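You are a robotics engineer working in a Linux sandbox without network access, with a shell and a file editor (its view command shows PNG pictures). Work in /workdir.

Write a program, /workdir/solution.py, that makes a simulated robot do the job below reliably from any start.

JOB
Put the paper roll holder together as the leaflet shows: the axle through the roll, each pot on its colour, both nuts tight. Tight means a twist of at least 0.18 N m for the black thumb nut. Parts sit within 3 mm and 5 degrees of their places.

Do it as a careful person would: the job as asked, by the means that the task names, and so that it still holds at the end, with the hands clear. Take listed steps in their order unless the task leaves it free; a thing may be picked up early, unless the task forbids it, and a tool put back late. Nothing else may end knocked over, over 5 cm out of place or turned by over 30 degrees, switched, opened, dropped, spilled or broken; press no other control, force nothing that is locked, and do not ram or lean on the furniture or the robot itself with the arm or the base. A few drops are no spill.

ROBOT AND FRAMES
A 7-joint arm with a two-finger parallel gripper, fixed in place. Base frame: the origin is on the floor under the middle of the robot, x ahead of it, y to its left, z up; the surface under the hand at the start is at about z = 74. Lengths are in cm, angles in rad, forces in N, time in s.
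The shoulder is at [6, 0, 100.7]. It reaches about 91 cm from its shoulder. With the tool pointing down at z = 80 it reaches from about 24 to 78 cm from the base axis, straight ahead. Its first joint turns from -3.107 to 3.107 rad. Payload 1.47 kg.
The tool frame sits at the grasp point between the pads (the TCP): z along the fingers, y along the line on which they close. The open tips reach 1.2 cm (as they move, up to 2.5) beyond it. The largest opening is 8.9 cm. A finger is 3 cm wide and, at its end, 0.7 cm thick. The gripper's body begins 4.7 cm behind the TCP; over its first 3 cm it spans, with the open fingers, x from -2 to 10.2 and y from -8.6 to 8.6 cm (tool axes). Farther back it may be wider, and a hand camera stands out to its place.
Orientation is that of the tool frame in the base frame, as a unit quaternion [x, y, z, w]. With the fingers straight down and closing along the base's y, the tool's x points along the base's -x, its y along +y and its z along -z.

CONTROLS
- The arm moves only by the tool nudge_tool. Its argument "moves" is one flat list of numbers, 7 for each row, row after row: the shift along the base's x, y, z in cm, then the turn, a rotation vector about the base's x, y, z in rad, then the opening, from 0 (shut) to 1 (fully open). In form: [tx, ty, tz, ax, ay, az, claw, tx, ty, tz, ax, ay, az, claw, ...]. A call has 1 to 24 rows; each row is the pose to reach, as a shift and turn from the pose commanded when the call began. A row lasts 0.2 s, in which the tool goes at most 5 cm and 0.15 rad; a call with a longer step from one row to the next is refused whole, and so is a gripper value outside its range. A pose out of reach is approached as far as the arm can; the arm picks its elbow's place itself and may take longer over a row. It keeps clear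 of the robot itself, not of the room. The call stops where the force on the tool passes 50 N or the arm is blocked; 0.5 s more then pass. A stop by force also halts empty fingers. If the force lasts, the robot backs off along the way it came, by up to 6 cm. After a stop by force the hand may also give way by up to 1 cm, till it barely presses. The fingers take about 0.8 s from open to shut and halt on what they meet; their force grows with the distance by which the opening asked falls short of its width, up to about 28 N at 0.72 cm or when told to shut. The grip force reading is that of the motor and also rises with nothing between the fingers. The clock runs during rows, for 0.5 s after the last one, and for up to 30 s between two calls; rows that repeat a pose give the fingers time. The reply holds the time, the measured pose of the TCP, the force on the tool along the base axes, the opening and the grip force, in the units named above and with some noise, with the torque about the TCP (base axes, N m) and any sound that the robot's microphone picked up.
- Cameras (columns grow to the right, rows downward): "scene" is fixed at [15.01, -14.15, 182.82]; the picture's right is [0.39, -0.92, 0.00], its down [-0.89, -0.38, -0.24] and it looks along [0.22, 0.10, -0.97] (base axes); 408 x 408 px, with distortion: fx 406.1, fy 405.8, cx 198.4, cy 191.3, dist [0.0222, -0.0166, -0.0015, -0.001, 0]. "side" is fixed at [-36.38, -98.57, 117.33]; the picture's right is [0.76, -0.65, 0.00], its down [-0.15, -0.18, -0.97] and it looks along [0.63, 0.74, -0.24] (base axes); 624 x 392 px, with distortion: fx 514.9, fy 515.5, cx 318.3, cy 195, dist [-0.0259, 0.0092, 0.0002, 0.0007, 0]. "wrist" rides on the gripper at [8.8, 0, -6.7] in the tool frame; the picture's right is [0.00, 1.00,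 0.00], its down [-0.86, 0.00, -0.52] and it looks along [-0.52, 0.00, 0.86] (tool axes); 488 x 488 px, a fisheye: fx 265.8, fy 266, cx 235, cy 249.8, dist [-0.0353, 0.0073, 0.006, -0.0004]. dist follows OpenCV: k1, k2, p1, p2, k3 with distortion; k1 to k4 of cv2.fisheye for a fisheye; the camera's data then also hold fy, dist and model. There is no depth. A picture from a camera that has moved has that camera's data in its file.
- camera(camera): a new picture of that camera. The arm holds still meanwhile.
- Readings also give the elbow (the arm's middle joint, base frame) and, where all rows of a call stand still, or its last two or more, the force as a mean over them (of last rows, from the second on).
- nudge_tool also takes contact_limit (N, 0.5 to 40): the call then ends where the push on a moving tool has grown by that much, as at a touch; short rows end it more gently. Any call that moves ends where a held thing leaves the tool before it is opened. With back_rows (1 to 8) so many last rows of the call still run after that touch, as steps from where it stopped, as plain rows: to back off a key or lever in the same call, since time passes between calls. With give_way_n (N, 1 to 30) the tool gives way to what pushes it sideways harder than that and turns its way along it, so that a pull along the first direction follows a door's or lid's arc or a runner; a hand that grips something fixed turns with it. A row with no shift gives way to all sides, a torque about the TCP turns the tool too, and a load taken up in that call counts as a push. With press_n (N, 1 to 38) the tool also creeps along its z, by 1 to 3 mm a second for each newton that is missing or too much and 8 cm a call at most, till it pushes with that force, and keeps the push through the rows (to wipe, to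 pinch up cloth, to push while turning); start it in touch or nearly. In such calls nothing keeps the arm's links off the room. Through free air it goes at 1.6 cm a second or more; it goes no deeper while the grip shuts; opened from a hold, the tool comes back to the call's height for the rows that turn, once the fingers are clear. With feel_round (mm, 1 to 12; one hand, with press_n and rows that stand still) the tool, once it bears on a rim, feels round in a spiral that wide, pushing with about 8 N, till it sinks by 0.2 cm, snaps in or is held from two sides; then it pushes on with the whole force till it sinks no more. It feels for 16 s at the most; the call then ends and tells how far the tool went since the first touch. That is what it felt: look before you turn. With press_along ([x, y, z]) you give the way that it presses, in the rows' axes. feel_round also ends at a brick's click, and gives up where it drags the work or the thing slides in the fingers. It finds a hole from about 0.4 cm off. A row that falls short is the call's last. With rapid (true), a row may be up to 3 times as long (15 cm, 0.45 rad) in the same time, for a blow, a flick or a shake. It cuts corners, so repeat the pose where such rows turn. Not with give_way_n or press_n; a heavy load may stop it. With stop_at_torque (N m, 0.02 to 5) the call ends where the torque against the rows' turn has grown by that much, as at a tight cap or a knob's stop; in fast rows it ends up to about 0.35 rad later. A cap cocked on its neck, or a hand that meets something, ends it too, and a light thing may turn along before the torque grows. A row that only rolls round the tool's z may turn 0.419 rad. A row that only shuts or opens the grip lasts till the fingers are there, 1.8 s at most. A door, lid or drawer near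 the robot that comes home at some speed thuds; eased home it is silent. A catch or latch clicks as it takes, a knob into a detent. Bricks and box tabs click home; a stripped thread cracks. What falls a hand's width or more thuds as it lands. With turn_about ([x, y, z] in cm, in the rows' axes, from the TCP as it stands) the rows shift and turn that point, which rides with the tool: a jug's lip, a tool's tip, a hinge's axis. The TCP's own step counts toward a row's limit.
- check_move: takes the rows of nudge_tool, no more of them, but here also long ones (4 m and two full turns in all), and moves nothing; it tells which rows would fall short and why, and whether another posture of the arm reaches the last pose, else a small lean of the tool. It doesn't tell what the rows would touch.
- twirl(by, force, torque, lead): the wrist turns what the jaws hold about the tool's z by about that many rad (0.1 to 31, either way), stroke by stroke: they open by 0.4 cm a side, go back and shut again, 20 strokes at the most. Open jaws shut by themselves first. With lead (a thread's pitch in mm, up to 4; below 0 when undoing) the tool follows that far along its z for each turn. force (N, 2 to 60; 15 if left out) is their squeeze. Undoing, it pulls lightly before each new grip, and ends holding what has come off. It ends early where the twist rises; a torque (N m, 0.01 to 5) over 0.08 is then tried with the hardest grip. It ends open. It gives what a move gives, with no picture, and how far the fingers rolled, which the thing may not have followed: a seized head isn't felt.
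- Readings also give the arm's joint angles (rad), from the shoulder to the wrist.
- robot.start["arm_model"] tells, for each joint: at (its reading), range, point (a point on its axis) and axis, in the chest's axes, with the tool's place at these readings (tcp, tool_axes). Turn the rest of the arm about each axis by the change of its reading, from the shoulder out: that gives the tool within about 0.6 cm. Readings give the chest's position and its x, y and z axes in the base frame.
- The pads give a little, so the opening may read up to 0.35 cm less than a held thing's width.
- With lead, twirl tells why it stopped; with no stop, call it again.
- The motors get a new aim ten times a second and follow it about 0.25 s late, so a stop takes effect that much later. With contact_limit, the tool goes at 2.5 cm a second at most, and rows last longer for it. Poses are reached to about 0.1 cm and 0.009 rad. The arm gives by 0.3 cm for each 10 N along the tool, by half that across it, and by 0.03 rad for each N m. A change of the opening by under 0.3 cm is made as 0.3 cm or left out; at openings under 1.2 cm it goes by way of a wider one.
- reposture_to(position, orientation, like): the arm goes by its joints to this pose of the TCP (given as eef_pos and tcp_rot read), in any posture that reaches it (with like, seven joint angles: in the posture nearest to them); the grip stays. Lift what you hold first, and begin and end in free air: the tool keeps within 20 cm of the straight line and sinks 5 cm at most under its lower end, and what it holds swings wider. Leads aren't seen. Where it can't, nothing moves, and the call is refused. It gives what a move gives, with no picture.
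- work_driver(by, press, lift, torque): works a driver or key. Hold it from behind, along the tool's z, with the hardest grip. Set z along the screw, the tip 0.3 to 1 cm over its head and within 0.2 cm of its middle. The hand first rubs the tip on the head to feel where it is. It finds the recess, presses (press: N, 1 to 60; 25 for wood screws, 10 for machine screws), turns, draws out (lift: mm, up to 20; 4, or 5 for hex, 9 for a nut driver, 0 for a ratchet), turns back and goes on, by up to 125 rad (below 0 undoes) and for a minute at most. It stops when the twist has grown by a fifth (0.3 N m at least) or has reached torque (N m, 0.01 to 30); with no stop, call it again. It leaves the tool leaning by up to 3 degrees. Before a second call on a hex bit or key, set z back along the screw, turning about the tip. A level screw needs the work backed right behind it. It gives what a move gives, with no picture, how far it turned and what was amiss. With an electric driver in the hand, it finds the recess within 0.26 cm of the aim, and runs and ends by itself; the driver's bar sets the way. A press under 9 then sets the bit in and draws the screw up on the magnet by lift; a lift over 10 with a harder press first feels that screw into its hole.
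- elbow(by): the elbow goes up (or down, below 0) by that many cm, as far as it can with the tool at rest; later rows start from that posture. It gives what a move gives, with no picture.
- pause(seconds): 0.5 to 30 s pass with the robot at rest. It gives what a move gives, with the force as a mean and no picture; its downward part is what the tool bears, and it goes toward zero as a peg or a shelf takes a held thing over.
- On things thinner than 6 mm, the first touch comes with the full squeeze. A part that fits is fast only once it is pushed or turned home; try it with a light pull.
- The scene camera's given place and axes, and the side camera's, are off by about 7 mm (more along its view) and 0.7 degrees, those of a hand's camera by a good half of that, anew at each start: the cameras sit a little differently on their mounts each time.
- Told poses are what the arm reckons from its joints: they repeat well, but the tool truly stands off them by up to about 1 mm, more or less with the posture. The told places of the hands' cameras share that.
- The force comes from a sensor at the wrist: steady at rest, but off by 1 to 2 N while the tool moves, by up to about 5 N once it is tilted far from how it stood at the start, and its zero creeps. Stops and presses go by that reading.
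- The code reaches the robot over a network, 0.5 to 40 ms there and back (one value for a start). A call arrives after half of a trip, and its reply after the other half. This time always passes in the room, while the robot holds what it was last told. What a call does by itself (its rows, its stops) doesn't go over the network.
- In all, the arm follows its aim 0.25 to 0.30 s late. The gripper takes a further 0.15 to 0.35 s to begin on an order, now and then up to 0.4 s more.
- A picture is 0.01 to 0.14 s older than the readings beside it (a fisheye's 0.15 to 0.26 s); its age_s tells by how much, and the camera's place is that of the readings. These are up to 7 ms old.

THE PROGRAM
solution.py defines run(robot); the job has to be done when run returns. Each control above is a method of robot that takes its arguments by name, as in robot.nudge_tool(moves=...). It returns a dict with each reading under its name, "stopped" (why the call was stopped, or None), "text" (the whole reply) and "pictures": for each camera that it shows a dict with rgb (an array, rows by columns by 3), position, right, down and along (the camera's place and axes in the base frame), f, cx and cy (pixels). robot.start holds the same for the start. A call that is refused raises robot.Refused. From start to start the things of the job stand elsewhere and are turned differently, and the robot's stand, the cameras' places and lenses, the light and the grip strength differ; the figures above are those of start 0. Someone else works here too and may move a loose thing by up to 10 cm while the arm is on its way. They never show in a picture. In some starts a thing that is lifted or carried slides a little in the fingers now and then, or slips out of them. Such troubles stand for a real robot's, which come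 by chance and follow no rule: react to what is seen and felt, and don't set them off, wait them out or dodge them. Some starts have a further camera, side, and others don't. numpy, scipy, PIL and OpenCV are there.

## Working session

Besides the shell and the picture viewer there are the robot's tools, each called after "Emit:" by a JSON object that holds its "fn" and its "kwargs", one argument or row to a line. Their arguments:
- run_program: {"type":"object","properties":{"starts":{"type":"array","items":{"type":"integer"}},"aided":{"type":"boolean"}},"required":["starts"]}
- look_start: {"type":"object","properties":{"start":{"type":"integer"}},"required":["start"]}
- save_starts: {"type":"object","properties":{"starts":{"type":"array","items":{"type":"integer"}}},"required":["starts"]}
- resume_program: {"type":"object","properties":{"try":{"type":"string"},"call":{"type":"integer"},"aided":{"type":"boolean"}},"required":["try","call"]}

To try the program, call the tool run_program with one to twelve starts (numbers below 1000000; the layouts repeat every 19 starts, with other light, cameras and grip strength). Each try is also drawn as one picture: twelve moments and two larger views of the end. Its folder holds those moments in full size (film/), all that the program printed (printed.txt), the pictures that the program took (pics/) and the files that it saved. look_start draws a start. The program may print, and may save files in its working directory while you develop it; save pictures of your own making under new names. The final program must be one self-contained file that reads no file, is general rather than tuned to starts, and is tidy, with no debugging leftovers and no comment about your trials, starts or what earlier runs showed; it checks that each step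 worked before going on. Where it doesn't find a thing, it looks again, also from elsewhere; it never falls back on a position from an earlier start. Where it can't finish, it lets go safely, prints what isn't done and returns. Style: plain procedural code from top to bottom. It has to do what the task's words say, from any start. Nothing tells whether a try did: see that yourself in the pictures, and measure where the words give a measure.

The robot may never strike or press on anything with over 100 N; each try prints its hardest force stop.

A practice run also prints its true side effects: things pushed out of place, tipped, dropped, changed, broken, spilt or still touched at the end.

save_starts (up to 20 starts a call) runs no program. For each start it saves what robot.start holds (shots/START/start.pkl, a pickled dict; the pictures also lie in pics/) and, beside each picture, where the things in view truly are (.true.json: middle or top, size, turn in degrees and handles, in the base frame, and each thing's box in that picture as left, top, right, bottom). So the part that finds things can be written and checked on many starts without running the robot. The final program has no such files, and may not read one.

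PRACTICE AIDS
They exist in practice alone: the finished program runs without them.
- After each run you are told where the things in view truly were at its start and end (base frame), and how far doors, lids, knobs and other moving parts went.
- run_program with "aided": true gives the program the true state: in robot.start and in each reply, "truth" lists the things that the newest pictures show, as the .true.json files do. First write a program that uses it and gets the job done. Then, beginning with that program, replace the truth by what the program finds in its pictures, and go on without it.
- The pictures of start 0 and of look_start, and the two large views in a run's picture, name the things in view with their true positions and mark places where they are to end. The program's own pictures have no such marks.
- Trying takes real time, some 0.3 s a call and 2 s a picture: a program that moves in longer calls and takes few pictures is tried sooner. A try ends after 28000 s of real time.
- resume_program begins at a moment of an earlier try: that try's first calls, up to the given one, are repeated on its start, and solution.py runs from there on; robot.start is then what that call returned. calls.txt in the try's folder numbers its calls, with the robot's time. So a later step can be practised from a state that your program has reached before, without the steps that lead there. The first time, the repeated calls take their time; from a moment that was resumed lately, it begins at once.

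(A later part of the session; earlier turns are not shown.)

```bash
cd /workdir && cat src/s5_look.py src/s6_handle.py
```

```text
# ---------------------------------------------------------------- looking

def viewpoint(target, yaw, tilt, distance):
    """The tool pose at which the hand camera looks at a point from a distance."""
    return shift(*target) @ tool_down(yaw, tilt) @ shift(*-carry(state["eye"], distance * Z))


def look_down(angles, reach=50):
    """Pictures from high above the table, at these bearings."""
    views = []
    for angle in angles:
        spot = carry(shift(*SHOULDER[:2], state["table"]) @ turn(angle * Z), reach * X)
        if travel(viewpoint(spot, angle, 0.54, 47)):
            views.append(take_view())
    return views


def look_at(target, count=2, distance=20, but=(), side=0 * Z):
    """Close pictures of a point from different sides, or from as near as can be to a given side."""
    options = list(product(np.arange(12) * PI / 6, (0.0, 0.35, 0.7, -0.3), (0, 9)))
    poses = np.array([viewpoint(target, yaw, tilt, distance + more) for yaw, tilt, more in options])
    eyes = (poses @ state["eye"])[:, :3, 3]
    costs = np.array([0.6 * abs(tilt) + 0.15 * more for _, tilt, more in options])
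    costs += [0 if unhidden(eye, np.array([target]), places, but)[0] else 3 for eye in eyes]
    costs -= 6 * unit(eyes - target) @ side
    views = []
    for _ in range(count):
        total = costs + [0.25 * length(turn_of(pose @ inverse(state["aim"]))) for pose in poses]
        for view in views:
            total += 3 * ramp(length(unit(eyes - target) - unit(camera_of(view)[:3, 3] - target)), 0.8, 0)
        free = (pose for pose in poses[total.argsort()] if room_at(pose) > 2.5 and posture_for(pose) is not None)
        if any(travel(pose) for pose in islice(free, 4)):
            views.append(take_view())
    return views


def set_place(name, pose):
    """Enters where a thing is, a round one with its y axis level; what is mounted on the base goes with that."""
    axis = round_axis(name)
    if axis is not None:
        pose = pose @ turn(np.arctan2(-pose[2, 1], pose[2, :3] @ np.cross(axis, Y)) * axis)
    if name == "base":
        places.update({part: pose @ inverse(places[name]) @ places[part] for part in state["mounted"]})
    places[name] = pose


def recheck(name, views):
    """Measures a thing's place on its level again; false if it should show in the pictures and does not."""
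    if sum(len(edges_in(view, name, places[name], False)[0]) for view in views) < 30:
        return True
    doubt = (0.3, 0.3, 0.003, 0.001, 0.001, 0.015)
    pose, share, _ = max([best_fit(name, [places[name]], views, doubt, rough) for rough in (0, 1.0)],
                         key=lambda entry: entry[2])
    if share > GOOD - 0.08:
        set_place(name, pose)
    return share > GOOD - 0.08


def depth_of_mouth(name, pose, views):
    """How much a lying pot's upper end looks like a mouth, which darkens towards the eye; a bottom does the opposite."""
    disc = np.c_[np.vstack([circle(radius, corners=16) for radius in (0.6, 1.2, 1.8)]), np.full(48, POT_HEIGHT / 2)]
    total = 0.0
    for view in views:
        sight = unit(carry(inverse(pose), camera_of(view)[:3, 3]) - POT_HEIGHT / 2 * Z)
        seen = disc[in_sight(view, carry(pose, disc), [name])]
        if sight[2] > 0.25 and len(seen) > 20:
            light = sample(view["image"], project(view, carry(pose, seen))).max(axis=1)
            total -= sight[2] * np.polyfit(seen[:, :2] @ unit(sight[:2]), np.log(light), 1)[0]
    return total


def right_way_round(name, pose, views):
    """The pose of a lying pot, after a look at each of its ends."""
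    for side in (-1, 1):
        views = views + look_at(carry(pose, side * POT_HEIGHT / 2 * Z), 1, 18, [name], side * pose[:3, 2])
    pose = max(pose, pose @ flips(name)[0], key=lambda way: depth_of_mouth(name, way, views))
    return fit(name, pose, views, (0.1, 0.1, 0.05, 0.01, 0.01, 0.03), 0)


def measure(name, guess):
    """Takes close pictures round a guess and enters the poses of the thing and its neighbours, if it is there."""
    spot = guess[:3, 3]
    views = look_at(spot, 2, max(20, 10 + 1.2 * MODELS[name]["radius"]), [name])
    if not views:
        return False
    for other in list(places):
        near = distance_to(other, places[other], spot[None])[0] < 8
        if near and other not in [name, "leaflet"] + state["mounted"]:
            recheck(other, views)
    best = refine(name, guess, views)
    if best[1] < 0.7:
        best = max([best] + [refine(name, start, views) for start in sweep(name, views, spot, 3, 1)],
                   key=lambda entry: entry[2])
    seated = [places["base"] @ seat for seat in seats(name) if gap(places["base"] @ seat, guess) < 0.5]
    best = rather(best_fit(name, seated, views, (0.1, 0.1, 0.03, 0.003, 0.003, 0.01), 0), best, 0.08)
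    if best[1] > GOOD:
        pose = top_towards(name, best[0], guess[:3, 2])
        set_place(name, right_way_round(name, pose, views) if name in POTS and abs(pose[2, 2]) < 0.6 else pose)
        if name in ("roll", "axle", "bar") and "roll board" in places:
            state["homes"].setdefault(name, inverse(places["roll board"]) @ best[0])
    return best[1] > GOOD


def locate(name):
    """Measures where a thing lies; if it is not where it was, looks for it nearby and then all over the table."""
    if name in places and measure(name, places[name]):
        return
    spots = [places[other][:3, 3] for other in [name] + SUPPORTS[::-1] if other in places]
    if name not in SUPPORTS:
        places.pop(name, None)
    for spot in spots:
        views = look_at(spot, 3, 32)
        if views and any(measure(name, guess) for guess in search(name, views, spot, 32)[:2]):
            return
    views = look_down(bearing(places["base"]) + np.linspace(-1.05, 1.05, 7), 58)
    if not (views and any(measure(name, guess) for guess in search(name, views, places["base"][:3, 3], 80)[:3])):
        raise Stuck("the %s is not to be seen" % name)


def find_base():
    """Finds the base from high above; gives the pictures of the table round it."""
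    start = bearing(state["aim"])
    for aside in np.array([0, 0.6, 1.2, -0.6, 1.8, -1.2]) * (-1 if start > 0.3 else 1):
        views = look_down([start + aside], 45)
        for guess in sweep("base", views, SHOULDER, 85, 1) if views else []:
            colours = [paint_at(views, colour, carry(guess, [(x, RECESS_Y, -0.5)])) for colour, x in RECESS_X.items()]
            if np.sum(colours) < 1.8:
                continue
            places["base"] = guess
            side = 1 if start + aside < bearing(guess) else -1
            views += look_down(bearing(guess) + side * np.linspace(-0.72, 0.72, 5))
            calibrate(views, 3)
            if agreement("base", places["base"], views)[0] > 0.6:
                return views
            places.clear()
            state.update(mount=np.eye(4), table=TABLE)
    raise Stuck("the base is not to be seen")


def touch_base():
    """The height of the base's top, felt with the shut finger tips."""
    spot = places["base"][:3, 3]
    pose = shift(*spot) @ shift(z=tip_reach(0)) @ tool_down(bearing(places["base"]) + PI / 2)
    set_opening(0)
    height = spot[2]
    if travel(moved(pose, 4 * Z)):
        if not move(moved(pose, 0.7 * Z), 0.6, contact_limit=4) and move(moved(pose, -0.7 * Z), 0.08, contact_limit=3):
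            state["reading"] = state["robot"].pause(seconds=0.5)
            height = tool_pose()[2, 3] - tip_reach(0) + TIP_GIVE
        move_by(6 * Z)
    set_opening(FULL_OPENING)
    return height


def enter(names, views, radius, near="base"):
    """Searches the pictures for things of one sort and enters those that show."""
    for name, pose in zip(names, search(names[0], views, places[near][:3, 3], radius, len(names))):
        set_place(name, pose)


def survey():
    """Finds the base, sets the camera right by it, and enters roughly where all else is."""
    views = find_base()
    enter(["leaflet"], views, 45)
    if "leaflet" not in places:
        enter(["leaflet"], views + look_down(bearing(places["base"]) + np.array([-0.25, 0.25]), 64), 55)
    close = look_at(places["base"][:3, 3], 3, 28)
    calibrate(views + close, 1)
    places["base"][2, 3] = touch_base()
    calibrate(views + close, 0, 0.01)
    state["calibrated"] = True
    for name in ("bar", "roll"):
        enter([name], views, 70)
        if name not in places:
            locate(name)
    middle = shift(*between(places["bar"], places["roll"], 0.5)[:2, 3], state["table"])
    for name in ("roll board", "axle"):
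        guess = middle @ turn(heading(places["bar"][:3, 0]) * Z) @ rests(name)[0][0]
        pose = refine(name, moved(guess, BOARD_THICK * Z * (name == "axle")), views, 0)[0]
        if pose is not None:
            set_place(name, pose)
    enter(["parts board"], views, 70)
    if "parts board" not in places:
        enter(["parts board"], look_down(bearing(places["base"]) + np.linspace(-1.05, 1.05, 4), 54), 70)
    if "parts board" in places:
        views = views[1:] + look_at(places["parts board"][:3, 3], 3, 32)
        recheck("parts board", views)
    for names in [[name] for name in POTS] + [CHEEKS, NUTS]:
        enter(names, views, *((38, "parts board") if "parts board" in places else (70, "base")))
    state["holes"] = [places[name] for name in CHEEKS if name in places]


# ---------------------------------------------------------------- taking hold and putting down
# A grip is a thing's pose in the tool frame. A goal is a thing's pose together with the
# step that leads from there back to where its straight way in begins.

PLAY = 0.5          # the gap between an open finger and the thing
STAND_OFF = 6.0     # how far back the hand begins and ends its way to a grip
MOST_LEAN = 1.1


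@lru_cache(maxsize=None)
def grips(name):
    """The ways to hold a thing, the plainest first: grip, width between the pads, cost."""
    every, few = sorted(range(-11, 13), key=abs), (0, 1, -1, 2, -2)
    corners = [(x, 1.95) for x in (0.6, -0.6, 1.1, -1.1)]
    # Cost, width, quarter turns about the thing's z, pitches in 15 degree steps, and the point
    # of the thing that is gripped with its x and z between the pads.
    rows = {
        "pot": [(0, 2 * POT_RADIUS, (0,), every, 0.8 * Z, [(0, 0.3), (0, 1.1)]),
                (0.6, 2 * POT_RADIUS, (0,), every[9:], -1.0 * Z, [(0, 0.8), (0, 1.6)])],
        "cheek": [(0, CHEEK_THICK, (1, 3), every, 1.0 * Z, [(0, 0), (0, 1.4)]),
                  (0.8, CHEEK_WIDTH, (0, 2), every, 2.0 * Z, [(0, 0.5), (0, 1.85)] + corners)],
        "roll": [(0, 2 * ROLL_RADIUS, (0,), few, 1.5 * X, [(0, 0.6), (0, 1.4)])],
        "axle": [(0, 2 * AXLE_RADIUS, (0,), (2,), -2.6 * X, [(0, 1.6)]),
                 (2, 2 * AXLE_RADIUS, (0,), (0, 1), -2.6 * X, [(0, 1.2), (0, 2.0), (0.8, 2.1)])],
        "bar": [(0, BAR_WIDTH, (0,), few, 2 * X, [(0, 1.5), (0, 2.15)])],
        "nut": [(0, 2 * NUT_RADIUS, (0,), every, 0 * Z, [(0, 2.1), (0, 1.6)] + corners + [(1.2, 2.15), (-1.2, 2.15)])],
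    }[kind_of(name)]
    result = []
    for cost, width, quarters, pitches, point, spots in rows:
        for quarter, pitch, (rank, (x, z)) in product(quarters, pitches, enumerate(spots)):
            grip = shift(x, 0, z) @ inverse(shift(*point) @ tool_down(quarter * PI / 2, pitch * PI / 12))
            if distance_to(name, grip, hand_cloud(width + 2 * PLAY)).min() > 0.35:
                result.append((grip, width, cost + 0.04 * abs(pitch) + 0.25 * rank))
    return result


def holds(name, goals, grip, facing=None):
    """The tool poses that give a grip on a thing at any of the goals, and a rough cost of each."""
    poses = np.array([pose for pose, _ in goals])
    tools = (poses[:, None] @ symmetries(name) @ inverse(grip)).reshape(-1, 4, 4)
    lean, roll = np.arccos(np.clip(-tools[:, 2, 2], -1, 1)), abs(tools[:, 2, 1])
    costs = lean + 2 * roll - 0.1 * (tools[:, :2, 0] * unit(tools[:, :2, 3] - SHOULDER[:2])).sum(axis=1) + 0.1
    if facing is not None:
        costs += 1.5 * length(tools[:, :3, 0] - facing)
    return tools, np.where((lean < MOST_LEAN + 0.15 * bool(held)) & (roll < 0.55), costs, np.inf)


def strain(name, tool, width, lead):
    """What it costs that the hand has little room at a tool pose and on its ways; infinite if it has none."""
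    ends = [tool, tool @ shift(z=-STAND_OFF), moved(tool, lead)]
    hand, least = hand_cloud(width + 2 * PLAY), 0.0 if held else 0.15
    if not all(within_reach(pose) for pose in ends):
        return np.inf
    if clearance(carry(tool, np.vstack([hand, hand_parts(round(width, 1))[0]])), [name]) < least:
        return np.inf
    way = [tool @ shift(z=-0.8), tool @ shift(z=-3), moved(tool, lead / 2)] + ends[1:]
    room = clearance(np.vstack([carry(pose, hand) for pose in way]), [name])
    if room < least + 0.05 or any(posture_for(pose) is None for pose in ends):
        return np.inf
    return 2.5 * max(0.0, 0.7 - room)


def best_hold(name, goals, grip, width, limit=np.inf, facing=None):
    """The cheapest tool pose below a limit for a grip at any of the goals: cost, pose and the goal's index."""
    tools, costs = holds(name, goals, grip, facing)
    best = (limit, None, None)
    for index in costs.argsort():
        if costs[index] >= best[0]:
            break
        which = index // len(symmetries(name))
        cost = costs[index] + strain(name, tools[index], width, goals[which][1])
        if cost < best[0] - 1e-6:
            best = (cost, tools[index], which)
    return best


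def plan(name, pose, goals, choices):
    """The best grip that suits both a thing's pose and one of the goals: grip, width, tool pose, goal's index."""
    start = [(pose, 5 * Z)]
    least = [[holds(name, ends, grip)[1].min() for ends in (start, goals)] for grip, _, _ in choices]
    best, bound = None, np.inf
    for (grip, width, cost), (take, put) in sorted(zip(choices, least), key=lambda pair: pair[0][2] + sum(pair[1])):
        if cost + take + put >= bound:
            break
        take, tool, _ = best_hold(name, start, grip, width, bound - cost - put)
        if tool is not None:
            put, end, which = best_hold(name, goals, grip, width, bound - cost - take)
            if end is not None:
                best, bound = (grip, width, tool, which), cost + take + put
    return best


def goals_on(anchor, goals):
    """Goals that are given in another thing's frame, in the robot's frame."""
    return [(places[anchor] @ pose, places[anchor][:3, :3] @ lead) for pose, lead in goals]


def load():
    """The name of the thing between the fingers."""
    return next(iter(held))


def holding():
    return bool(held) and state["reading"]["opening"] > 0.6 * state["width"]


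def regauge(view):
    """Measures how the load sits in the fingers; it may have slid in them."""
    name, tool = load(), view["tool"]
    pose = tool @ state["grip"]
    starts = [moved(pose, 0.15 * tool[:3, :3] @ aside) for aside in (0 * X, X, Y, Z, -X, -Y, -Z)]
    same = best_fit(name, starts, [view], (0.15, 0.15, 0.15, 0.003, 0.015, 0.003), 0, tool)
    grip = inverse(tool) @ same[0] if same[1] > 0.7 else state["grip"]
    if same[1] < 0.88:
        starts = [tool @ moved(inverse(tool) @ moved(pose, -fall * Z), 0, spin * Y)
                  for fall in np.arange(0, 3, 0.35) for spin in np.arange(-3, 4) * 0.11]
        slid = best_fit(name, starts, [view], (1, 0.1, 1, 0.003, 0.3, 0.003), 0.3, tool)
        pads = carry(tool, hand_parts(round(state["width"], 1))[0])
        clear = slid[1] > GOOD and rather(same, slid, 0.1 if slid[1] > 0.9 else 0.2) is slid
        if clear and distance_to(name, slid[0], pads).min() < 0.25:
            grip = state["grip"] = inverse(tool) @ slid[0]
    held.update({part: grip @ inverse(held[name]) @ held[part] for part in held})


def pick(name, grip, width, tool):
    """Takes a thing, after a last look at it, and lifts it clear."""
    set_opening(width + 2 * PLAY)
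    if not travel(tool @ shift(z=-STAND_OFF)):
        raise Stuck("there is no way to the %s" % name)
    before = places[name]
    pose, share, _ = best_fit(name, [before], [take_view()], (0.1, 0.1, 0.003, 0.001, 0.001, 0.003), 0)
    if share < 0.3 or gap(pose, before) > 0.35:
        raise Stuck("the %s has moved" % name)
    tool = pose @ inverse(before) @ tool
    if move(tool @ shift(z=-4)) or move(tool, 0.5, contact_limit=6):
        raise Stuck("the hand met something on its way to the %s" % name)
    if not -0.7 < set_opening(0) - width < 0.35:
        set_opening(width + 2 * PLAY)
        if name in NUTS:
            state["misses"].append(places.pop(name))
        raise Stuck("the fingers missed the %s" % name)
    state.update(grip=grip, width=width, origin=tool)
    held[name] = grip
    del places[name]
    if name == "roll":
        held["axle"] = inverse(tool) @ pose @ inverse(before) @ places.pop("axle")
    if move_by(2 * Z, 0.7) or move_by(2 * Z) or not holding():
        raise Stuck("the %s did not come up" % name)
    regauge(take_view())


def bring(anchor, goals, facing=None):
    """Carries the load to where its way in begins and looks there; gives the tool's pose at the goal."""
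    for visit in range(4):
        ends = goals_on(anchor, goals)
        _, tool, which = best_hold(load(), ends, held[load()], state["width"], facing=facing)
        if tool is None:
            break
        hover = moved(tool, ends[which][1])
        near = gap(hover, state["aim"]) < 1.2 and length(turn_of(hover @ inverse(state["aim"]))) < 0.06
        arrived = not move(hover, 1.0) if near else travel(hover)
        if not (arrived and holding()):
            break
        if near and visit:
            return tool
        view = take_view()
        regauge(view)
        if not recheck(anchor, [view]) and anchor in ("base", "roll") and not visit:
            if "roll" in held:
                break
            locate(anchor)
        goals, facing = [goals[which]], tool[:3, 0]
    raise Stuck("the %s did not get to its place" % load())


def lower(tool, depth):
    """Lowers the load until it bears; gives how much too high it then is."""
    if not move(moved(tool, (depth + 0.5) * Z), 0.5, contact_limit=5):
        move(moved(tool, -0.3 * Z), 0.2, contact_limit=5)
    if not holding():
        raise Stuck("the %s slipped out" % load())
    return tool_pose()[2, 3] - tool[2, 3]


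def release():
    """Lets the load go where it is and draws the hand back."""
    for name in list(held):
        set_place(name, state["aim"] @ held.pop(name))
    set_opening(state["width"] + 2 * PLAY)
    move(state["aim"] @ shift(z=-STAND_OFF), 1.5)


def free_spots(name):
    """Two flat places with room for a thing, as an anchor and a pose on it; near the robot if possible."""
    spots = [("base", shift(x, -3)) for x in (0, -4, 4)]
    spots += [("parts board", shift(x, y)) for x in (-9, -3, 3, 9) for y in (-7, 0, 7) if "parts board" in places]
    rated = []
    for anchor, spot in spots:
        pose = places[anchor] @ spot @ shift(z=1.5)
        rooms = [distance_to(other, places[other], pose[None, :3, 3])[0]
                 for other in places if other not in SUPPORTS + [name]]
        room = min(rooms + [gap(pose, hole) - 1 for hole in state["holes"]], default=20) - MODELS[name]["radius"]
        if room > 1 or kind_of(name) in ("roll", "axle", "bar"):
            awkward = abs(length((pose[:3, 3] - SHOULDER)[:2]) - 45) + 0.7 * length(spot[:3, 3])
            rated.append((min(room, 7) - 0.15 * awkward, anchor, spot))
    return [entry[1:] for entry in sorted(rated, key=lambda entry: -entry[0])[:2]]


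def stops(name, spot, ways):
    """Goals at which a thing can be left on a flat spot, lying in one of some ways."""
    result = []
    for way, yaw in product(ways, np.arange(12) * PI / 6):
        pose = turn(yaw * Z) @ way
        height = 0.05 - carry(pose, MODELS[name]["corners"])[:, 2].min() + 0.4 * (name in NUTS)
        result.append((spot @ moved(pose, height * Z), 3 * Z))
    return result


def parking(name):
    """Where a thing can be left for a while, as anchors with goals, the most useful first.

    A long thing goes back to its own rest. A nut is best left top up, or tipped so that it
    falls that way; else on its edge, from where it can be turned further; else upside down.
    """
    homes = [("roll board", [(state["homes"][name], 4 * Z)])] if name in state["homes"] else []
    if name in NUTS:
        groups = [[turn(np.radians(tip) * X) for tip in tips] for tips in ((0, 15, 30, 45), (90,), (180,))]
    else:
        ways = [rest @ flip for rest, _ in rests(name) for flip in [np.eye(4)] + flips(name)]
        groups = [{tuple(way[2, :3].round()): way for way in ways if way[2, 2] > -0.5}.values()]
    return homes + [(anchor, stops(name, spot, ways)) for ways in groups for anchor, spot in free_spots(name)]


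def put_down(anchor, goals):
    lower(bring(anchor, goals), 0.3)
    release()


def rearrange(name, goals, choices):
    """Lays a thing down elsewhere in such a way that it can be taken to one of its goals from there."""
    for anchor, ends in parking(name):
        ends = [end for end in ends if name in NUTS or plan(name, places[anchor] @ end[0], goals, choices)]
        way = plan(name, places[name], goals_on(anchor, ends), grips(name)) if ends else None
        if way is not None:
            pick(name, *way[:3])
            return put_down(anchor, ends if name in NUTS else [ends[way[3]]])
    raise Stuck("there is no room to take hold of the %s" % name)


def free_hand():
    """After a mishap: puts the load down, or notes where it fell, and draws the hand back."""
    if holding():
        for anchor, ends in parking(load()):
            with suppress(Stuck):
                if holding():
                    return put_down(anchor, ends)
    with suppress(Stuck):
        if holding():
            travel(moved(state["origin"], 4 * Z))
            move_by(-30 * Z, 0.5, contact_limit=4)
            return release()
    for name in list(held):
        pose = state["aim"] @ held.pop(name)
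        pose[2, 3] = level_at(pose[None, :3, 3])[0] + rests(name)[-1][0][2, 3]
        set_place(name, pose)
        set_opening(state["width"] + 2 * PLAY)
    if room_at(state["aim"]) < 2:
        move(state["aim"] @ shift(z=-STAND_OFF), 1.5)
```

```bash
cd /workdir && cat src/s3_vision.py src/s4_find.py
```

```text
# ---------------------------------------------------------------- pictures

def camera_pose(picture):
    """A camera's pose as the robot tells it."""
    pose = shift(*picture["position"])
    pose[:3, :3] = np.transpose([picture["right"], picture["down"], picture["along"]])
    return pose


def camera_of(view):
    """The hand camera's pose for a picture, with the measured error of its mount taken out."""
    return view["told"] @ state["mount"]


def project(view, points):
    """Pixels of points in the hand camera's fisheye picture."""
    camera = camera_of(view)
    local = (points - camera[:3, 3]) @ camera[:3, :3]
    radius = np.hypot(local[..., 0], local[..., 1]) + 1e-9
    angle = np.minimum(np.arctan2(radius, local[..., 2]), 1.4)
    scale = angle * np.polyval(view["lens"], angle * angle) / radius
    return local[..., :2] * scale[..., None] * view["focal"] + view["centre"]


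def sample(image, pixels):
    """An image's values between its pixels; zero outside it."""
    flat = pixels.reshape(-1, 2)
    grid = np.resize(flat, (len(flat) // 1024 + 1, 1024, 2)).astype(np.float32)
    values = cv2.remap(image, grid, None, cv2.INTER_LINEAR)
    return values.reshape(-1, *image.shape[2:])[:len(flat)].reshape(*pixels.shape[:-1], *image.shape[2:])


def ramp(values, zero, one):
    return np.clip((values - zero) / (one - zero), 0, 1)


def paint_maps(view, rgb):
    """For each paint, how well each pixel matches it, after taking out the colour cast."""
    free = view["free"] > 0.5
    soft = cv2.GaussianBlur(rgb, (0, 0), 0.8) + 1
    pixels = soft[free & (soft.max(axis=2) > 40) & (soft.max(axis=2) < 240)][::5]
    chroma, cast = np.log(pixels / pixels.mean(axis=1, keepdims=True)), np.zeros(3)
    for tolerance in (0.3, 0.15):
        grey = np.ptp(chroma - cast, axis=1) < tolerance
        if grey.sum() > 100:
            cast = np.median(chroma[grey], axis=0)
    state["casts"].append(cast)
    gain = np.exp(-np.median(state["casts"], axis=0)).astype(np.float32)
    hue, strength, light = cv2.split(cv2.cvtColor(soft * gain, cv2.COLOR_RGB2HSV))
    hue = (hue + 60) % 360 - 60
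    strength *= ramp(light, 6, 16)

    def band(low, high, least):
        return (ramp(hue, low - 3, low + 3) * ramp(hue, high + 3, high - 3)
                * ramp(strength, least - 0.06, least + 0.06))

    yellow = band(34, 72, 0.38) * ramp(strength + 0.02 * (hue - 40), 0.58, 0.7)
    greyness = ramp(strength, 0.3, 0.16)
    level = np.log(light + 8)
    size = int(np.clip(2.2 * view["focal"][0] / max(camera_of(view)[2, 3] - state["table"], 8), 7, 61)) | 1
    hollow = cv2.morphologyEx(level, cv2.MORPH_BLACKHAT, np.ones((size, size)))
    disc, small = [cv2.getStructuringElement(cv2.MORPH_ELLIPSE, (width, width)) for width in (size, size // 2 + 2 | 1)]
    ring = small - cv2.erode(small, None, borderValue=0)
    bores = cv2.dilate(ramp(cv2.erode(level, ring) - level, 0.05, 0.3), disc) * greyness
    dark = np.maximum(bores, ramp(hollow, 0.08, 0.5) * np.maximum(greyness, ramp(light, 45, 25)))
    wood = band(19, 62, 0.2) * (1 - yellow)
    white = ramp(strength, 0.24, 0.14) * ramp(light / np.percentile(light[free], 97), 0.5, 0.75)
    white = cv2.morphologyEx(cv2.erode(white, np.ones((3, 3))), cv2.MORPH_CLOSE, np.ones((2 * size + 1,) * 2))
    slope = np.hypot(*[length(cv2.Sobel(np.log(soft + 12), -1, *order)) for order in ((1, 0), (0, 1))])
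    maps = [band(-25, 17, 0.33), yellow, band(80, 148, 0.32), band(207, 255, 0.32), band(150, 200, 0.28), wood,
            white, dark, ramp(slope / np.median(slope[free]), 2.0, 6.0)]
    return {paint: image.astype(np.float32) for paint, image in zip(PAINTS, maps)}


def make_view(picture, tool, opening):
    told = camera_pose(picture)
    told[:3, 3] = carry(tool, state["eye"][:3, 3])
    view = {"told": told, "tool": tool, "lens": np.r_[picture["dist"][::-1], 1],
            "focal": np.array([picture["f"], picture["fy"]]), "centre": np.array([picture["cx"], picture["cy"]])}
    rgb = picture["rgb"].astype(np.float32)
    rows, columns = np.indices(rgb.shape[:2])
    free = np.hypot(columns - picture["cx"], rows - picture["cy"]) < 0.97 * picture["f"]
    free = (free & (rows < picture["cy"] + 0.57 * picture["f"])).astype(np.uint8)
    for part in hand_parts(round(opening, 1))[:8]:
        hull = cv2.convexHull(project(view, carry(tool, part)).astype(np.int32))
        cv2.fillConvexPoly(free, hull, 0)
    margin = 7 if state["calibrated"] else 41
    view["free"] = cv2.erode(free, np.ones((margin, margin)), borderValue=1).astype(np.float32)
    view["free"][:3], view["free"][:, :3], view["free"][:, -3:] = 0, 0, 0
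    view["paints"] = paint_maps(view, rgb)
    view["image"] = cv2.GaussianBlur(np.sqrt(rgb + 10), (0, 0), 0.6)
    view["grain"] = np.median(length(np.diff(view["image"], axis=1))[view["free"][:, 1:] > 0]) + 0.02
    return view


def take_view():
    """A picture of the hand camera, once the arm has come to rest."""
    state["reading"] = state["robot"].pause(seconds=0.5)
    picture = state["robot"].camera(camera="wrist")["pictures"]["wrist"]
    return make_view(picture, tool_pose(), state["reading"]["opening"])


def known_in(view):
    """Poses of the things on the table and in the hand when a picture was taken."""
    return {**places, **{name: view["tool"] @ grip for name, grip in held.items()}}


def unhidden(eye, points, things, but):
    """Which points none of the things hides from an eye."""
    seen, sights = np.ones(len(points), bool), points - eye
    for name, pose in things.items():
        centre = pose[:3, 3] - eye
        share = np.clip(sights @ centre / (sights * sights).sum(axis=1), 0, 1)
        near = seen & (length(share[:, None] * sights - centre) < MODELS[name]["radius"])
        if name in but or not near.any():
            continue
        planes = MODELS[name]["solids"][0]
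        start = planes[:, :3] @ carry(inverse(pose), eye) + planes[:, 3] + (0.2 if name in SUPPORTS else -0.05)
        rate = sights[near] @ pose[:3, :3] @ planes[:, :3].T + 1e-9
        cross = -start / rate
        seen[near] = (np.where(rate < 0, cross, 0).max(axis=1).clip(0)
                      > np.where(rate > 0, cross, 1).min(axis=1).clip(None, 1))
    return seen


def in_sight(view, points, but):
    """Which points show in a picture, as far as the hand and the other known things tell."""
    seen = sample(view["free"], project(view, points)) > 0.99
    seen[seen] = unhidden(camera_of(view)[:3, 3], points[seen], known_in(view), but)
    return seen


def edges_in(view, name, pose, by_paint):
    """The model's edge samples that show in a picture, with their pixels and outward pixel normals."""
    edges = MODELS[name]["edges"].copy()
    sights = carry(inverse(pose), camera_of(view)[:3, 3]) - edges[:, :3]
    one, other = (sights * edges[:, 6:9]).sum(axis=1) > 0, (sights * edges[:, 9:12]).sum(axis=1) > 0
    if by_paint:
        edges = edges[(one != other) & (edges[:, 13] >= 0)]
    else:
        edges = edges[((edges[:, 12] >= SHARP) & (one | other)) | ((edges[:, 12] == ROUND) & (one != other))]
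    edges = placed(edges, pose)
    edges = edges[in_sight(view, edges[:, :3], [name])]
    points = edges[:, :3]
    pixels = project(view, points)
    along = unit(project(view, points + 0.01 * edges[:, 3:6]) - pixels)
    normals = along[:, ::-1] * (1, -1)
    outward = project(view, points + 0.01 * (edges[:, 6:9] + edges[:, 9:12])) - pixels
    normals *= np.where(((outward * normals).sum(axis=1) < 0) | (edges[:, 12] == MOUTH), -1, 1)[:, None]
    return edges, pixels, normals


def peaks(response, offsets, reach):
    """For each row the offset and the height of its best peak, nearer ones being preferred."""
    before, middle, after = response[:, :-2], response[:, 1:-1], response[:, 2:]
    tops = middle * (middle >= before) * (middle >= after)
    best = np.arange(len(tops)), (tops * np.exp(-(offsets[1:-1] / reach) ** 2)).argmax(axis=1)
    bend = np.minimum(before[best] - 2 * middle[best] + after[best], -1e-9)
    fraction = np.clip(0.5 * (before[best] - after[best]) / bend, -1, 1)
    return offsets[1:-1][best[1]] + fraction * (offsets[1] - offsets[0]), tops[best]


def paint_steps(view, edges, pixels, normals, reach):
    """Where along each normal the thing's paint ends, and how clearly."""
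    offsets = np.arange(-14, 15) * max(reach / 9, 0.5)
    lines = pixels[:, None] + offsets[:, None] * normals[:, None]
    profile = np.zeros(lines.shape[:2])
    for paint in np.unique(edges[:, 13]):
        profile[edges[:, 13] == paint] = sample(view["paints"][PAINTS[int(paint)]], lines[edges[:, 13] == paint])
    sums = np.cumsum(profile, axis=1)
    response = (2 * sums[:, 4:-4] - sums[:, :-8] - sums[:, 8:]) / 4
    free = sample(view["free"], lines) > 0.99
    response *= free[:, 2:-6] & free[:, 7:-1]
    offset, height = peaks(response, offsets[4:-4] + (offsets[1] - offsets[0]) / 2, 1.5 * reach)
    return offset, ramp(height, 0.15, 0.6)


def picture_steps(view, edges, pixels, normals, reach):
    """Where along each normal the picture has an edge, and how clearly."""
    offsets = np.arange(-reach - 1.5, reach + 1.6, 0.375)
    lines = pixels[:, None] + offsets[:, None] * normals[:, None]
    along = (normals[:, ::-1] * (1, -1))[:, None]
    profile = sum(sample(view["image"], lines + side * along) for side in (-1.5, -0.5, 0.5, 1.5)) / 4
    steps = profile[:, 4:] - profile[:, :-4]
    steps[edges[:, 12] == MOUTH] = steps[edges[:, 12] == MOUTH].clip(0)
    offset, height = peaks(length(steps), offsets[2:-2], reach)
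    return offset, ramp(height / view["grain"], 1.5, 4.0)


def pixels_per_cm(view, pose):
    return view["focal"][0] / max(gap(camera_of(view), pose), 8)


def constraints(view, name, pose, reach, by_paint):
    """Edge points, how a shift of each moves it across its edge in pixels, the offsets found and weights."""
    edges, pixels, normals = edges_in(view, name, pose, by_paint)
    points = edges[:, :3]
    offset, clear = (paint_steps if by_paint else picture_steps)(view, edges, pixels, normals, reach)
    slopes = np.stack([((project(view, points + 0.01 * axis) - pixels) * normals).sum(axis=1) * 100
                       for axis in (X, Y, Z)], axis=1)
    scale = max(0.4, reach / (2 if by_paint else 3.5))
    return points, slopes, offset, clear / (1 + (offset / scale) ** 2) / (2.5 * scale) ** 2


def stages(view, name, pose, rough):
    """The reach in pixels of each round of a fit, and whether it goes by paint; rough is the doubt in cm."""
    scale = pixels_per_cm(view, pose)
    by_paint = rough >= 1 and kind_of(name) not in ("nut", "axle")
    coarse = [(max(3.0, share * rough * scale), by_paint) for share in (1, 1, 0.6, 0.35, 0.2) if share * rough > 0.25]
    return coarse + [(max(reach, cm * scale), False) for reach, cm in ((3, 0.25), (2, 0.15), (1.5, 0.1), (1.5, 0.07))]


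def fit(name, guess, views, doubt, rough, frame=np.eye(4)):
    """The pose near a guess at which a model's edges best match the pictures.

    doubt tells how far the guess may be off: three shifts and three turns, in the axes of frame.
    """
    axes = np.kron(np.eye(2), frame[:3, :3])
    prior = axes @ np.diag(1 / np.square(doubt)) @ axes.T
    pose = guess
    for rounds in zip(*[stages(view, name, guess, rough) for view in views]):
        matrix = prior + np.diag([2.0] * 3 + [2.0 * MODELS[name]["radius"] ** 2] * 3)
        pull = prior @ np.r_[(guess - pose)[:3, 3], turn_of(guess @ inverse(pose))]
        for view, (reach, by_paint) in zip(views, rounds):
            points, slopes, offset, weight = constraints(view, name, pose, reach, by_paint)
            rows = np.c_[slopes, np.cross(points - pose[:3, 3], slopes)]
            matrix += rows.T @ (weight[:, None] * rows)
            pull += rows.T @ (weight * offset)
        step = np.linalg.solve(matrix, pull)
        pose = moved(pose, step[:3], step[3:])
    return pose


def nut_likeness(name, pose, views):
    """How clearly the pictures show a nut's dark bore in its grey face, or its dark outline; its face may glare."""
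    bores, rims = [0.0], [0.0]
    for view in views:
        sight = unit(carry(inverse(pose), camera_of(view)[:3, 3]))[2]
        rings = np.vstack([circle(radius, corners=12) for radius in (0.2, 0.75)])
        rings = carry(pose, np.c_[rings, np.full(24, np.sign(sight) * NUT_HEIGHT / 2)])
        if abs(sight) > 0.3 and in_sight(view, rings, [name]).all():
            bore, face = sample(view["image"], project(view, rings)).reshape(2, 12, 3)
            grey = ramp(np.ptp(face.mean(axis=0)) / face.mean(), 0.25, 0.15)
            bores.append(grey * (face.sum(axis=1).min() / np.percentile(bore.sum(axis=1), 25) - 1))
        edges, pixels, normals = edges_in(view, name, pose, True)
        reach = max(2.2, 0.18 * pixels_per_cm(view, pose))
        outer, inner = [sample(view["image"], pixels + way * reach * normals).sum(axis=1) for way in (1, -1)]
        rims += list(outer / (inner + 1e-6) - 1)
    return max(ramp(max(bores), 0.05, 0.25), ramp(np.percentile(rims, 35), 0.02, 0.14))


def likeness(name, pose, views):
    """How far the colours inside its outline bear out that a thing is at a pose."""
    if name in NUTS and len(views) > 1:
        return nut_likeness(name, pose, views)
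    if name in NUTS + ["base", "axle", "roll"]:
        return 1.0
    cloud, painted = MODELS[name]["cloud"], [0.0]
    inside = carry(pose, 0.7 * cloud[::len(cloud) // 40 + 1] + 0.3 * cloud.mean(axis=0))
    for view in views:
        pixels = project(view, inside[in_sight(view, inside, [name])])
        painted += list(sample(view["paints"][MODELS[name]["paint"]], pixels))
    return ramp(np.mean(painted), 0.1, 0.55)


def agreement(name, pose, views):
    """The share of a model's edges that the pictures bear out, and their number less those they don't."""
    good, count = 0.0, 0
    for view in views:
        near = max(0.9, 0.07 * pixels_per_cm(view, pose))
        edges, pixels, normals = edges_in(view, name, pose, False)
        offset, clear = picture_steps(view, edges, pixels, normals, 1.5 * near)
        good += (clear * ramp(abs(offset), 1.5 * near, 0.5 * near)).sum()
        count += len(edges)
    good *= likeness(name, pose, views)
    return good / max(count, 36 * len(views)), good - 0.45 * count


def calibrate(views, rough, height_doubt=1.0):
    """Fits the base and the error of the camera's mount together, and with them the table's height."""
    first = places["base"]
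    slack = np.zeros((len(views), 3))
    prior = 1 / np.square([3, 3, height_doubt, 0.002, 0.002, 0.1] + [0.7] * 3 + [0.012] * 3 + [0.03] * slack.size)
    for rounds in zip(*[stages(view, "base", first, rough) for view in views]):
        base = places["base"]
        matrix = np.diag(prior)
        pull = prior * np.r_[(first - base)[:3, 3], turn_of(first @ inverse(base)),
                             -state["mount"][:3, 3], -turn_of(state["mount"]), -slack.ravel()]
        for index, (view, (reach, by_paint)) in enumerate(zip(views, rounds)):
            points, slopes, offset, weight = constraints(view, "base", moved(base, slack[index]), reach, by_paint)
            camera = camera_of(view)
            rows = np.zeros((len(points), len(prior)))
            rows[:, :12] = np.c_[slopes, np.cross(points - base[:3, 3], slopes), -slopes @ view["told"][:3, :3],
                                 -np.cross(points - camera[:3, 3], slopes) @ view["told"][:3, :3]]
            rows[:, 12 + 3 * index:15 + 3 * index] = slopes
            matrix += rows.T @ (weight[:, None] * rows)
            pull += rows.T @ (weight * offset)
        step = np.linalg.solve(matrix, pull)
        places["base"] = moved(base, step[:3], step[3:6])
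        state["mount"] = moved(state["mount"], step[6:9], step[9:12])
        slack += step[12:].reshape(-1, 3)
    state["table"] = places["base"][2, 3] - BASE_THICK


# ---------------------------------------------------------------- finding things

LEVEL = (3, 3, 0.01, 0.001, 0.001, 0.3)     # doubts for a fit: the thing lies flat at a known height,
FLAT = (3, 3, 0.5, 0.001, 0.001, 0.3)       # at some height,
FREE = (3, 3, 1.0, 0.5, 0.5, 0.5)           # or it may lie in any way
GOOD = 0.48                                 # the share of its edges that a thing must show


def level_at(points):
    """The height of the table, or of the board that lies on it, under each point."""
    levels = np.full(len(points), state["table"])
    for name in SUPPORTS:
        if name in places:
            local = carry(inverse(places[name]), points)
            levels[(abs(local[:, :2]) < MODELS[name]["corners"].max(axis=0)[:2]).all(axis=1)] = places[name][2, 3]
    return levels


def rests(name):
    """The usual ways in which a thing lies on a surface at z = 0, each with the turn after which it repeats."""
    on_side, on_face = turn(PI / 2 * X), turn(PI / 2 * Y)
    return {
        "base": [(shift(z=BASE_THICK), 2 * PI)],
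        "board": [(shift(z=BOARD_THICK), PI)],
        "leaflet": [(shift(), 2 * PI)],
        "pot": [(shift(z=POT_HEIGHT / 2), 0), (shift(z=POT_RADIUS) @ on_side, PI)],
        "cheek": [(shift(z=CHEEK_HEIGHT / 2 - BOARD_SLOT_DEPTH), PI),
                  (shift(z=CHEEK_THICK / 2) @ on_face, PI), (shift(z=CHEEK_WIDTH / 2) @ on_side, PI)],
        "roll": [(shift(z=ROLL_RADIUS - 0.6), PI), (shift(z=ROLL_RADIUS), PI)],
        "axle": [(shift(z=AXLE_RADIUS + 1), PI), (shift(z=AXLE_RADIUS), PI)],
        "bar": [(shift(z=BAR_THICK / 2 + 0.8), PI), (shift(z=BAR_THICK / 2), PI)],
        "nut": [(shift(z=NUT_HEIGHT / 2), 0), (shift(z=NUT_RADIUS) @ on_side, PI)],
    }[kind_of(name)]


def probes(name, rest):
    """Groups of points round a resting thing, each with a paint and a weight: above 0 where it should show."""
    model = MODELS[name]
    cloud = carry(rest, model["cloud"])
    cloud = cloud[np.random.default_rng(0).permutation(len(cloud))[:30]]
    corners = carry(rest, model["corners"])
    middle, half = (corners.max(axis=0) + corners.min(axis=0)) / 2, np.ptp(corners, axis=0) / 2
    inside = middle + (cloud - middle) * (1 - np.clip(half / 4, 0.3, 1.0) / half)
    footprint = corners[ConvexHull(corners[:, :2]).vertices, :2]
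    border = np.vstack([edge((*a, 0), (*b, 0), out, out, 0.2) for a, b, out in sides(footprint)])
    border = border[np.linspace(0, len(border), 24, endpoint=False).astype(int)]
    outline = border[:, :3] + Z * middle[2]
    outside = outline + 1.2 * border[:, 6:9]
    if name == "leaflet":
        inside, outside = [cloud + (cloud - cloud.mean(axis=0)) * share for share in (-0.1, 0.15)]
    groups = [(inside, model["paint"], 1.0), (outside, model["paint"], -0.7)]
    if name == "base":
        groups += [(carry(rest, np.c_[circle(1.2, x, RECESS_Y, 4), np.full(4, -0.5)]), colour, 0.5)
                   for colour, x in RECESS_X.items()]
    if kind_of(name) == "nut":
        groups += [(outline, "edge", 0.7), (outside, "edge", -0.5)]
    if name == "axle":
        groups = [(inside, "wood", 0.5), (outline, "edge", 1.0), (outside, "edge", -0.5)]
    return middle, half, groups


def paint_at(views, paint, points, least=False):
    """The paint at points: its mean, or its least, over the pictures that show them."""
    values, seen = [], []
    for view in views:
        pixels = project(view, points)
        values.append(sample(view["paints"][paint], pixels))
        seen.append(sample(view["free"], pixels) > 0.5)
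    values, seen = np.array(values), np.array(seen)
    if least:
        return np.where(seen.any(axis=0), np.where(seen, values, 1).min(axis=0), 0.4)
    return ((values * seen).sum(axis=0) + 0.06) / (seen.sum(axis=0) + 0.2)


def taken(name, points):
    """Which points cannot be a thing's middle, as they lie in another known thing."""
    result = (points[:, 2] < level_at(points) + 0.1) & (name not in SUPPORTS + ["leaflet"])
    for other, pose in places.items():
        if other != name and (other in SUPPORTS) == (name in SUPPORTS) and {name, other} != {"axle", "roll"}:
            result |= distance_to(other, pose, points) < (6 if name in SUPPORTS else 0.3)
    return result


def sweep(name, views, centre, radius, count):
    """The resting poses within radius of a centre that best match the paints in the pictures."""
    model, found = MODELS[name], []
    for rest, period in rests(name):
        middle, half, groups = probes(name, rest)
        steps = np.clip(half[:2] / 3, 0.4, 1.2 if name in SUPPORTS else 2.0)
        grid = np.stack(np.meshgrid(*[np.arange(-radius, radius, step) for step in steps], 0), axis=-1).reshape(-1, 3)
        grid = grid[length(grid) < radius]
        for yaw in np.arange(0, period + 1e-6, np.clip(1.6 * steps.min() / half[:2].max(), 0.05, PI / 6)):
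            if name == "leaflet" and np.cos(yaw - bearing(shift(*centre))) < 0.6:
                continue
            spin = turn(yaw * Z)
            spots = carry(spin, grid) + centre
            spots[:, 2] = state["table"] if name in SUPPORTS + ["leaflet"] else level_at(spots)
            tests = spots[:, None] + carry(spin, groups[0][0][:3])
            spots = spots[paint_at(views, model["paint"], tests).mean(axis=1) > (0.12 if name in NUTS else 0.4)]
            spots = spots[~taken(name, spots + middle)]
            if len(spots):
                score = sum(weight * paint_at(views, paint, spots[:, None] + carry(spin, points),
                                              weight < 0 and name != "leaflet").mean(axis=1)
                            for points, paint, weight in groups)
                for _ in range(count):
                    best = score.argmax()
                    found.append((score[best], shift(*spots[best]) @ spin @ rest))
                    score[length(spots - spots[best]) < 2.5] = -9
    poses = []
    for score, pose in sorted(found, key=lambda entry: -entry[0]):
        if score > 0.1 and len(poses) < count and all(gap(pose, other) > 0.6 * model["radius"] + 1 for other in poses):
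            poses.append(pose)
    return poses


def other_ways(name, pose):
    """Poses at the same place from which to try again: the thing's rests, and leaning ones."""
    kind, at = kind_of(name), shift(*pose[:3, 3])
    if kind in ("pot", "nut"):
        return [at] + [at @ turn(yaw * Z) @ turn(lean * X) for lean, turns in ((PI / 2, 4), (PI / 4, 6))
                       for yaw in np.arange(turns) * (PI if lean > 1 else 2 * PI) / turns]
    if kind == "cheek":
        return [at @ turn(yaw * Z) @ turn(lean * Y) @ turn(roll * X) for yaw in np.arange(8) * PI / 4
                for lean in (0, 0.5, 1.1) for roll in (0, PI / 2) if lean or yaw < PI]
    if kind in ("roll", "axle", "bar"):
        return [pose @ turn(pitch * Y) @ turn(roll * X) for pitch in (-0.3, -0.12, 0.12, 0.3)
                for roll in ((0, PI / 4, PI / 2, -PI / 4) if kind == "bar" else (0,))]
    return []


def flips(name):
    """Half turns that leave a thing's outline almost as it was."""
    return {"pot": [turn(PI * X)], "cheek": [turn(PI * axis) for axis in (X, Y, Z)]}.get(kind_of(name), [])


def clearest(views, name, pose):
    """The three nearest pictures that show a thing."""
    points = carry(pose, MODELS[name]["cloud"][::5])
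    worth = [in_sight(view, points, [name]).mean() * pixels_per_cm(view, pose) for view in views]
    return [views[index] for index in np.argsort(worth)[::-1][:3]]


def best_fit(name, starts, views, doubt, rough, frame=np.eye(4)):
    """The best of the fits from several starts, with its share and merit."""
    fits = [fit(name, start, views, doubt, rough, frame) for start in starts]
    fits = [pose for pose in fits if not taken(name, pose[None, :3, 3])[0]]
    return max([(pose, *agreement(name, pose, views)) for pose in fits], key=lambda entry: entry[2],
               default=(None, 0.0, -np.inf))


def settled(name, pose):
    """The pose tipped into the nearest way of lying flat."""
    up, axis = pose[2, :3], round_axis(name)
    ups = [X, Y, Z, -X, -Y, -Z] if axis is None else [axis, -axis, unit(up - (up @ axis) * axis)]
    up = pose[:3, :3] @ max(ups, key=lambda direction: direction @ up)
    return moved(pose, 0, unit(np.cross(up, Z)) * np.arccos(min(up[2], 1)))


def polish(name, starts, views, doubt, rough):
    """The best fit from the starts, tried again flipped and a little aside in case it took one edge for another."""
    best = best_fit(name, starts, views, doubt, rough)
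    changes = [way * size * np.eye(6)[index] for index, size in enumerate((0.3, 0.3, 0.3, 0.2, 0.2))
               for way in (-1, 1) if doubt[index] > size]
    for rough in () if best[0] is None else (0.7, 0) if doubt == FREE else (0,):
        ways = [moved(best[0] @ flip, change[:3], change[3:])
                for flip in [np.eye(4)] + flips(name) for change in [np.zeros(6)] + changes]
        best = max(best, best_fit(name, ways, views, doubt, rough), key=lambda entry: entry[2])
    return best


def rather(plain, other, margin):
    """The plainer of two fits, unless the other is clearly better."""
    return other if other[1] > plain[1] + margin and other[2] > plain[2] else plain


def flat_fit(name, guess, views, rough):
    """The best fit of a thing lying flat, at the height of one of its rests if that does about as well."""
    starts = [settled(name, guess)]
    if name in NUTS:
        lying = shift(*guess[:2, 3], level_at(guess[None, :3, 3])[0] + NUT_HEIGHT / 2)
        starts += [lying @ shift(*aside) for aside in [(0, 0), *circle(0.7, corners=5)]]
    flat = polish(name, starts, views, FLAT, rough)
    if flat[0] is None:
        return flat
    corners, starts = MODELS[name]["corners"], []
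    sight = sum(unit((camera_of(view) - flat[0])[:3, 3]) for view in views)
    for rest, _ in rests(name):
        rise = level_at(flat[0][None, :3, 3])[0] + rest[2, 3] - flat[0][2, 3]
        same = abs(np.ptp(corners @ rest[2, :3]) - np.ptp(corners @ flat[0][2, :3])) < 0.2
        if same and abs(rise) < 1 + 0.1 * MODELS[name]["radius"]:
            starts += [moved(flat[0], rise * way) for way in (Z, sight / sight[2])]
    return rather(polish(name, starts, views, LEVEL, 0), flat, 0.12)


def refine(name, guess, views, enough=0.8):
    """The pose, share and merit of a thing near a guess; with less than enough, other ways to lie are tried."""
    rough = 0.7 if name in NUTS else 1.2
    if name == "leaflet":
        return best_fit(name, [fit(name, guess, views, (9, 9, 0.01, 0.001, 0.001, 0.5), 6)], views, LEVEL, 1.5)
    views = clearest(views, name, guess)
    if name in SUPPORTS:
        starts = [guess @ shift(*aside) for aside in ((0, 0), (-3, 0), (3, 0), (0, -3), (0, 3))]
        return best_fit(name, starts, views, LEVEL, 2 * rough)
    flat = flat_fit(name, guess, views, rough)
    if flat[1] >= enough:
        return flat
    free = polish(name, [guess] + other_ways(name, guess), views, FREE, rough)
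    if free[0] is None:
        return flat
    flat = max(flat, flat_fit(name, free[0], views, 0), key=lambda entry: entry[2])
    leaning = abs(free[0] - settled(name, free[0])).max() > (0.33 if name in NUTS else 0.12)
    return rather(flat, free, 0.06 if leaning else 0.2)


def oddness(name, pose):
    """How much it speaks against a nut at a pose that it floats, lies far from the boards or was missed there."""
    points = carry(pose, MODELS[name]["cloud"])
    away = min(distance_to(other, places[other], points).min() for other in SUPPORTS if other in places)
    return (0.3 * (abs((points[:, 2] - level_at(points)).min()) > 0.4) + 0.02 * max(0.0, away - 8)
            + 0.2 * sum(gap(pose, miss) < 2 for miss in state["misses"]))


def top_towards(name, pose, side):
    """The pose, or for a nut its turned-over twin if that has its top nearer to a side; its faces look alike."""
    return pose @ turn(PI * X) if name in NUTS and pose[:3, 2] @ side < 0 else pose


def search(name, views, centre, radius, wanted=1):
    """The likeliest poses of a thing within radius of a centre, the best first."""
    starts = sweep(name, views, centre, radius, wanted + {"nut": 6, "axle": 8}.get(kind_of(name), 2))
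    found = [refine(name, start, views, 0) for start in starts]
    if sum(share > 0.75 for _, share, _ in found) < wanted:
        found[:wanted + 1] = [refine(name, start, views) for start in starts[:wanted + 1]]
    found = [(share - (oddness(name, pose) if name in NUTS else 0), pose) for pose, share, _ in found if share > 0.35]
    poses = []
    for _, pose in sorted(found, key=lambda entry: -entry[0]):
        if all(gap(pose, other) > 1.5 for other in poses):
            poses.append(top_towards(name, pose, Z))
    return poses
```

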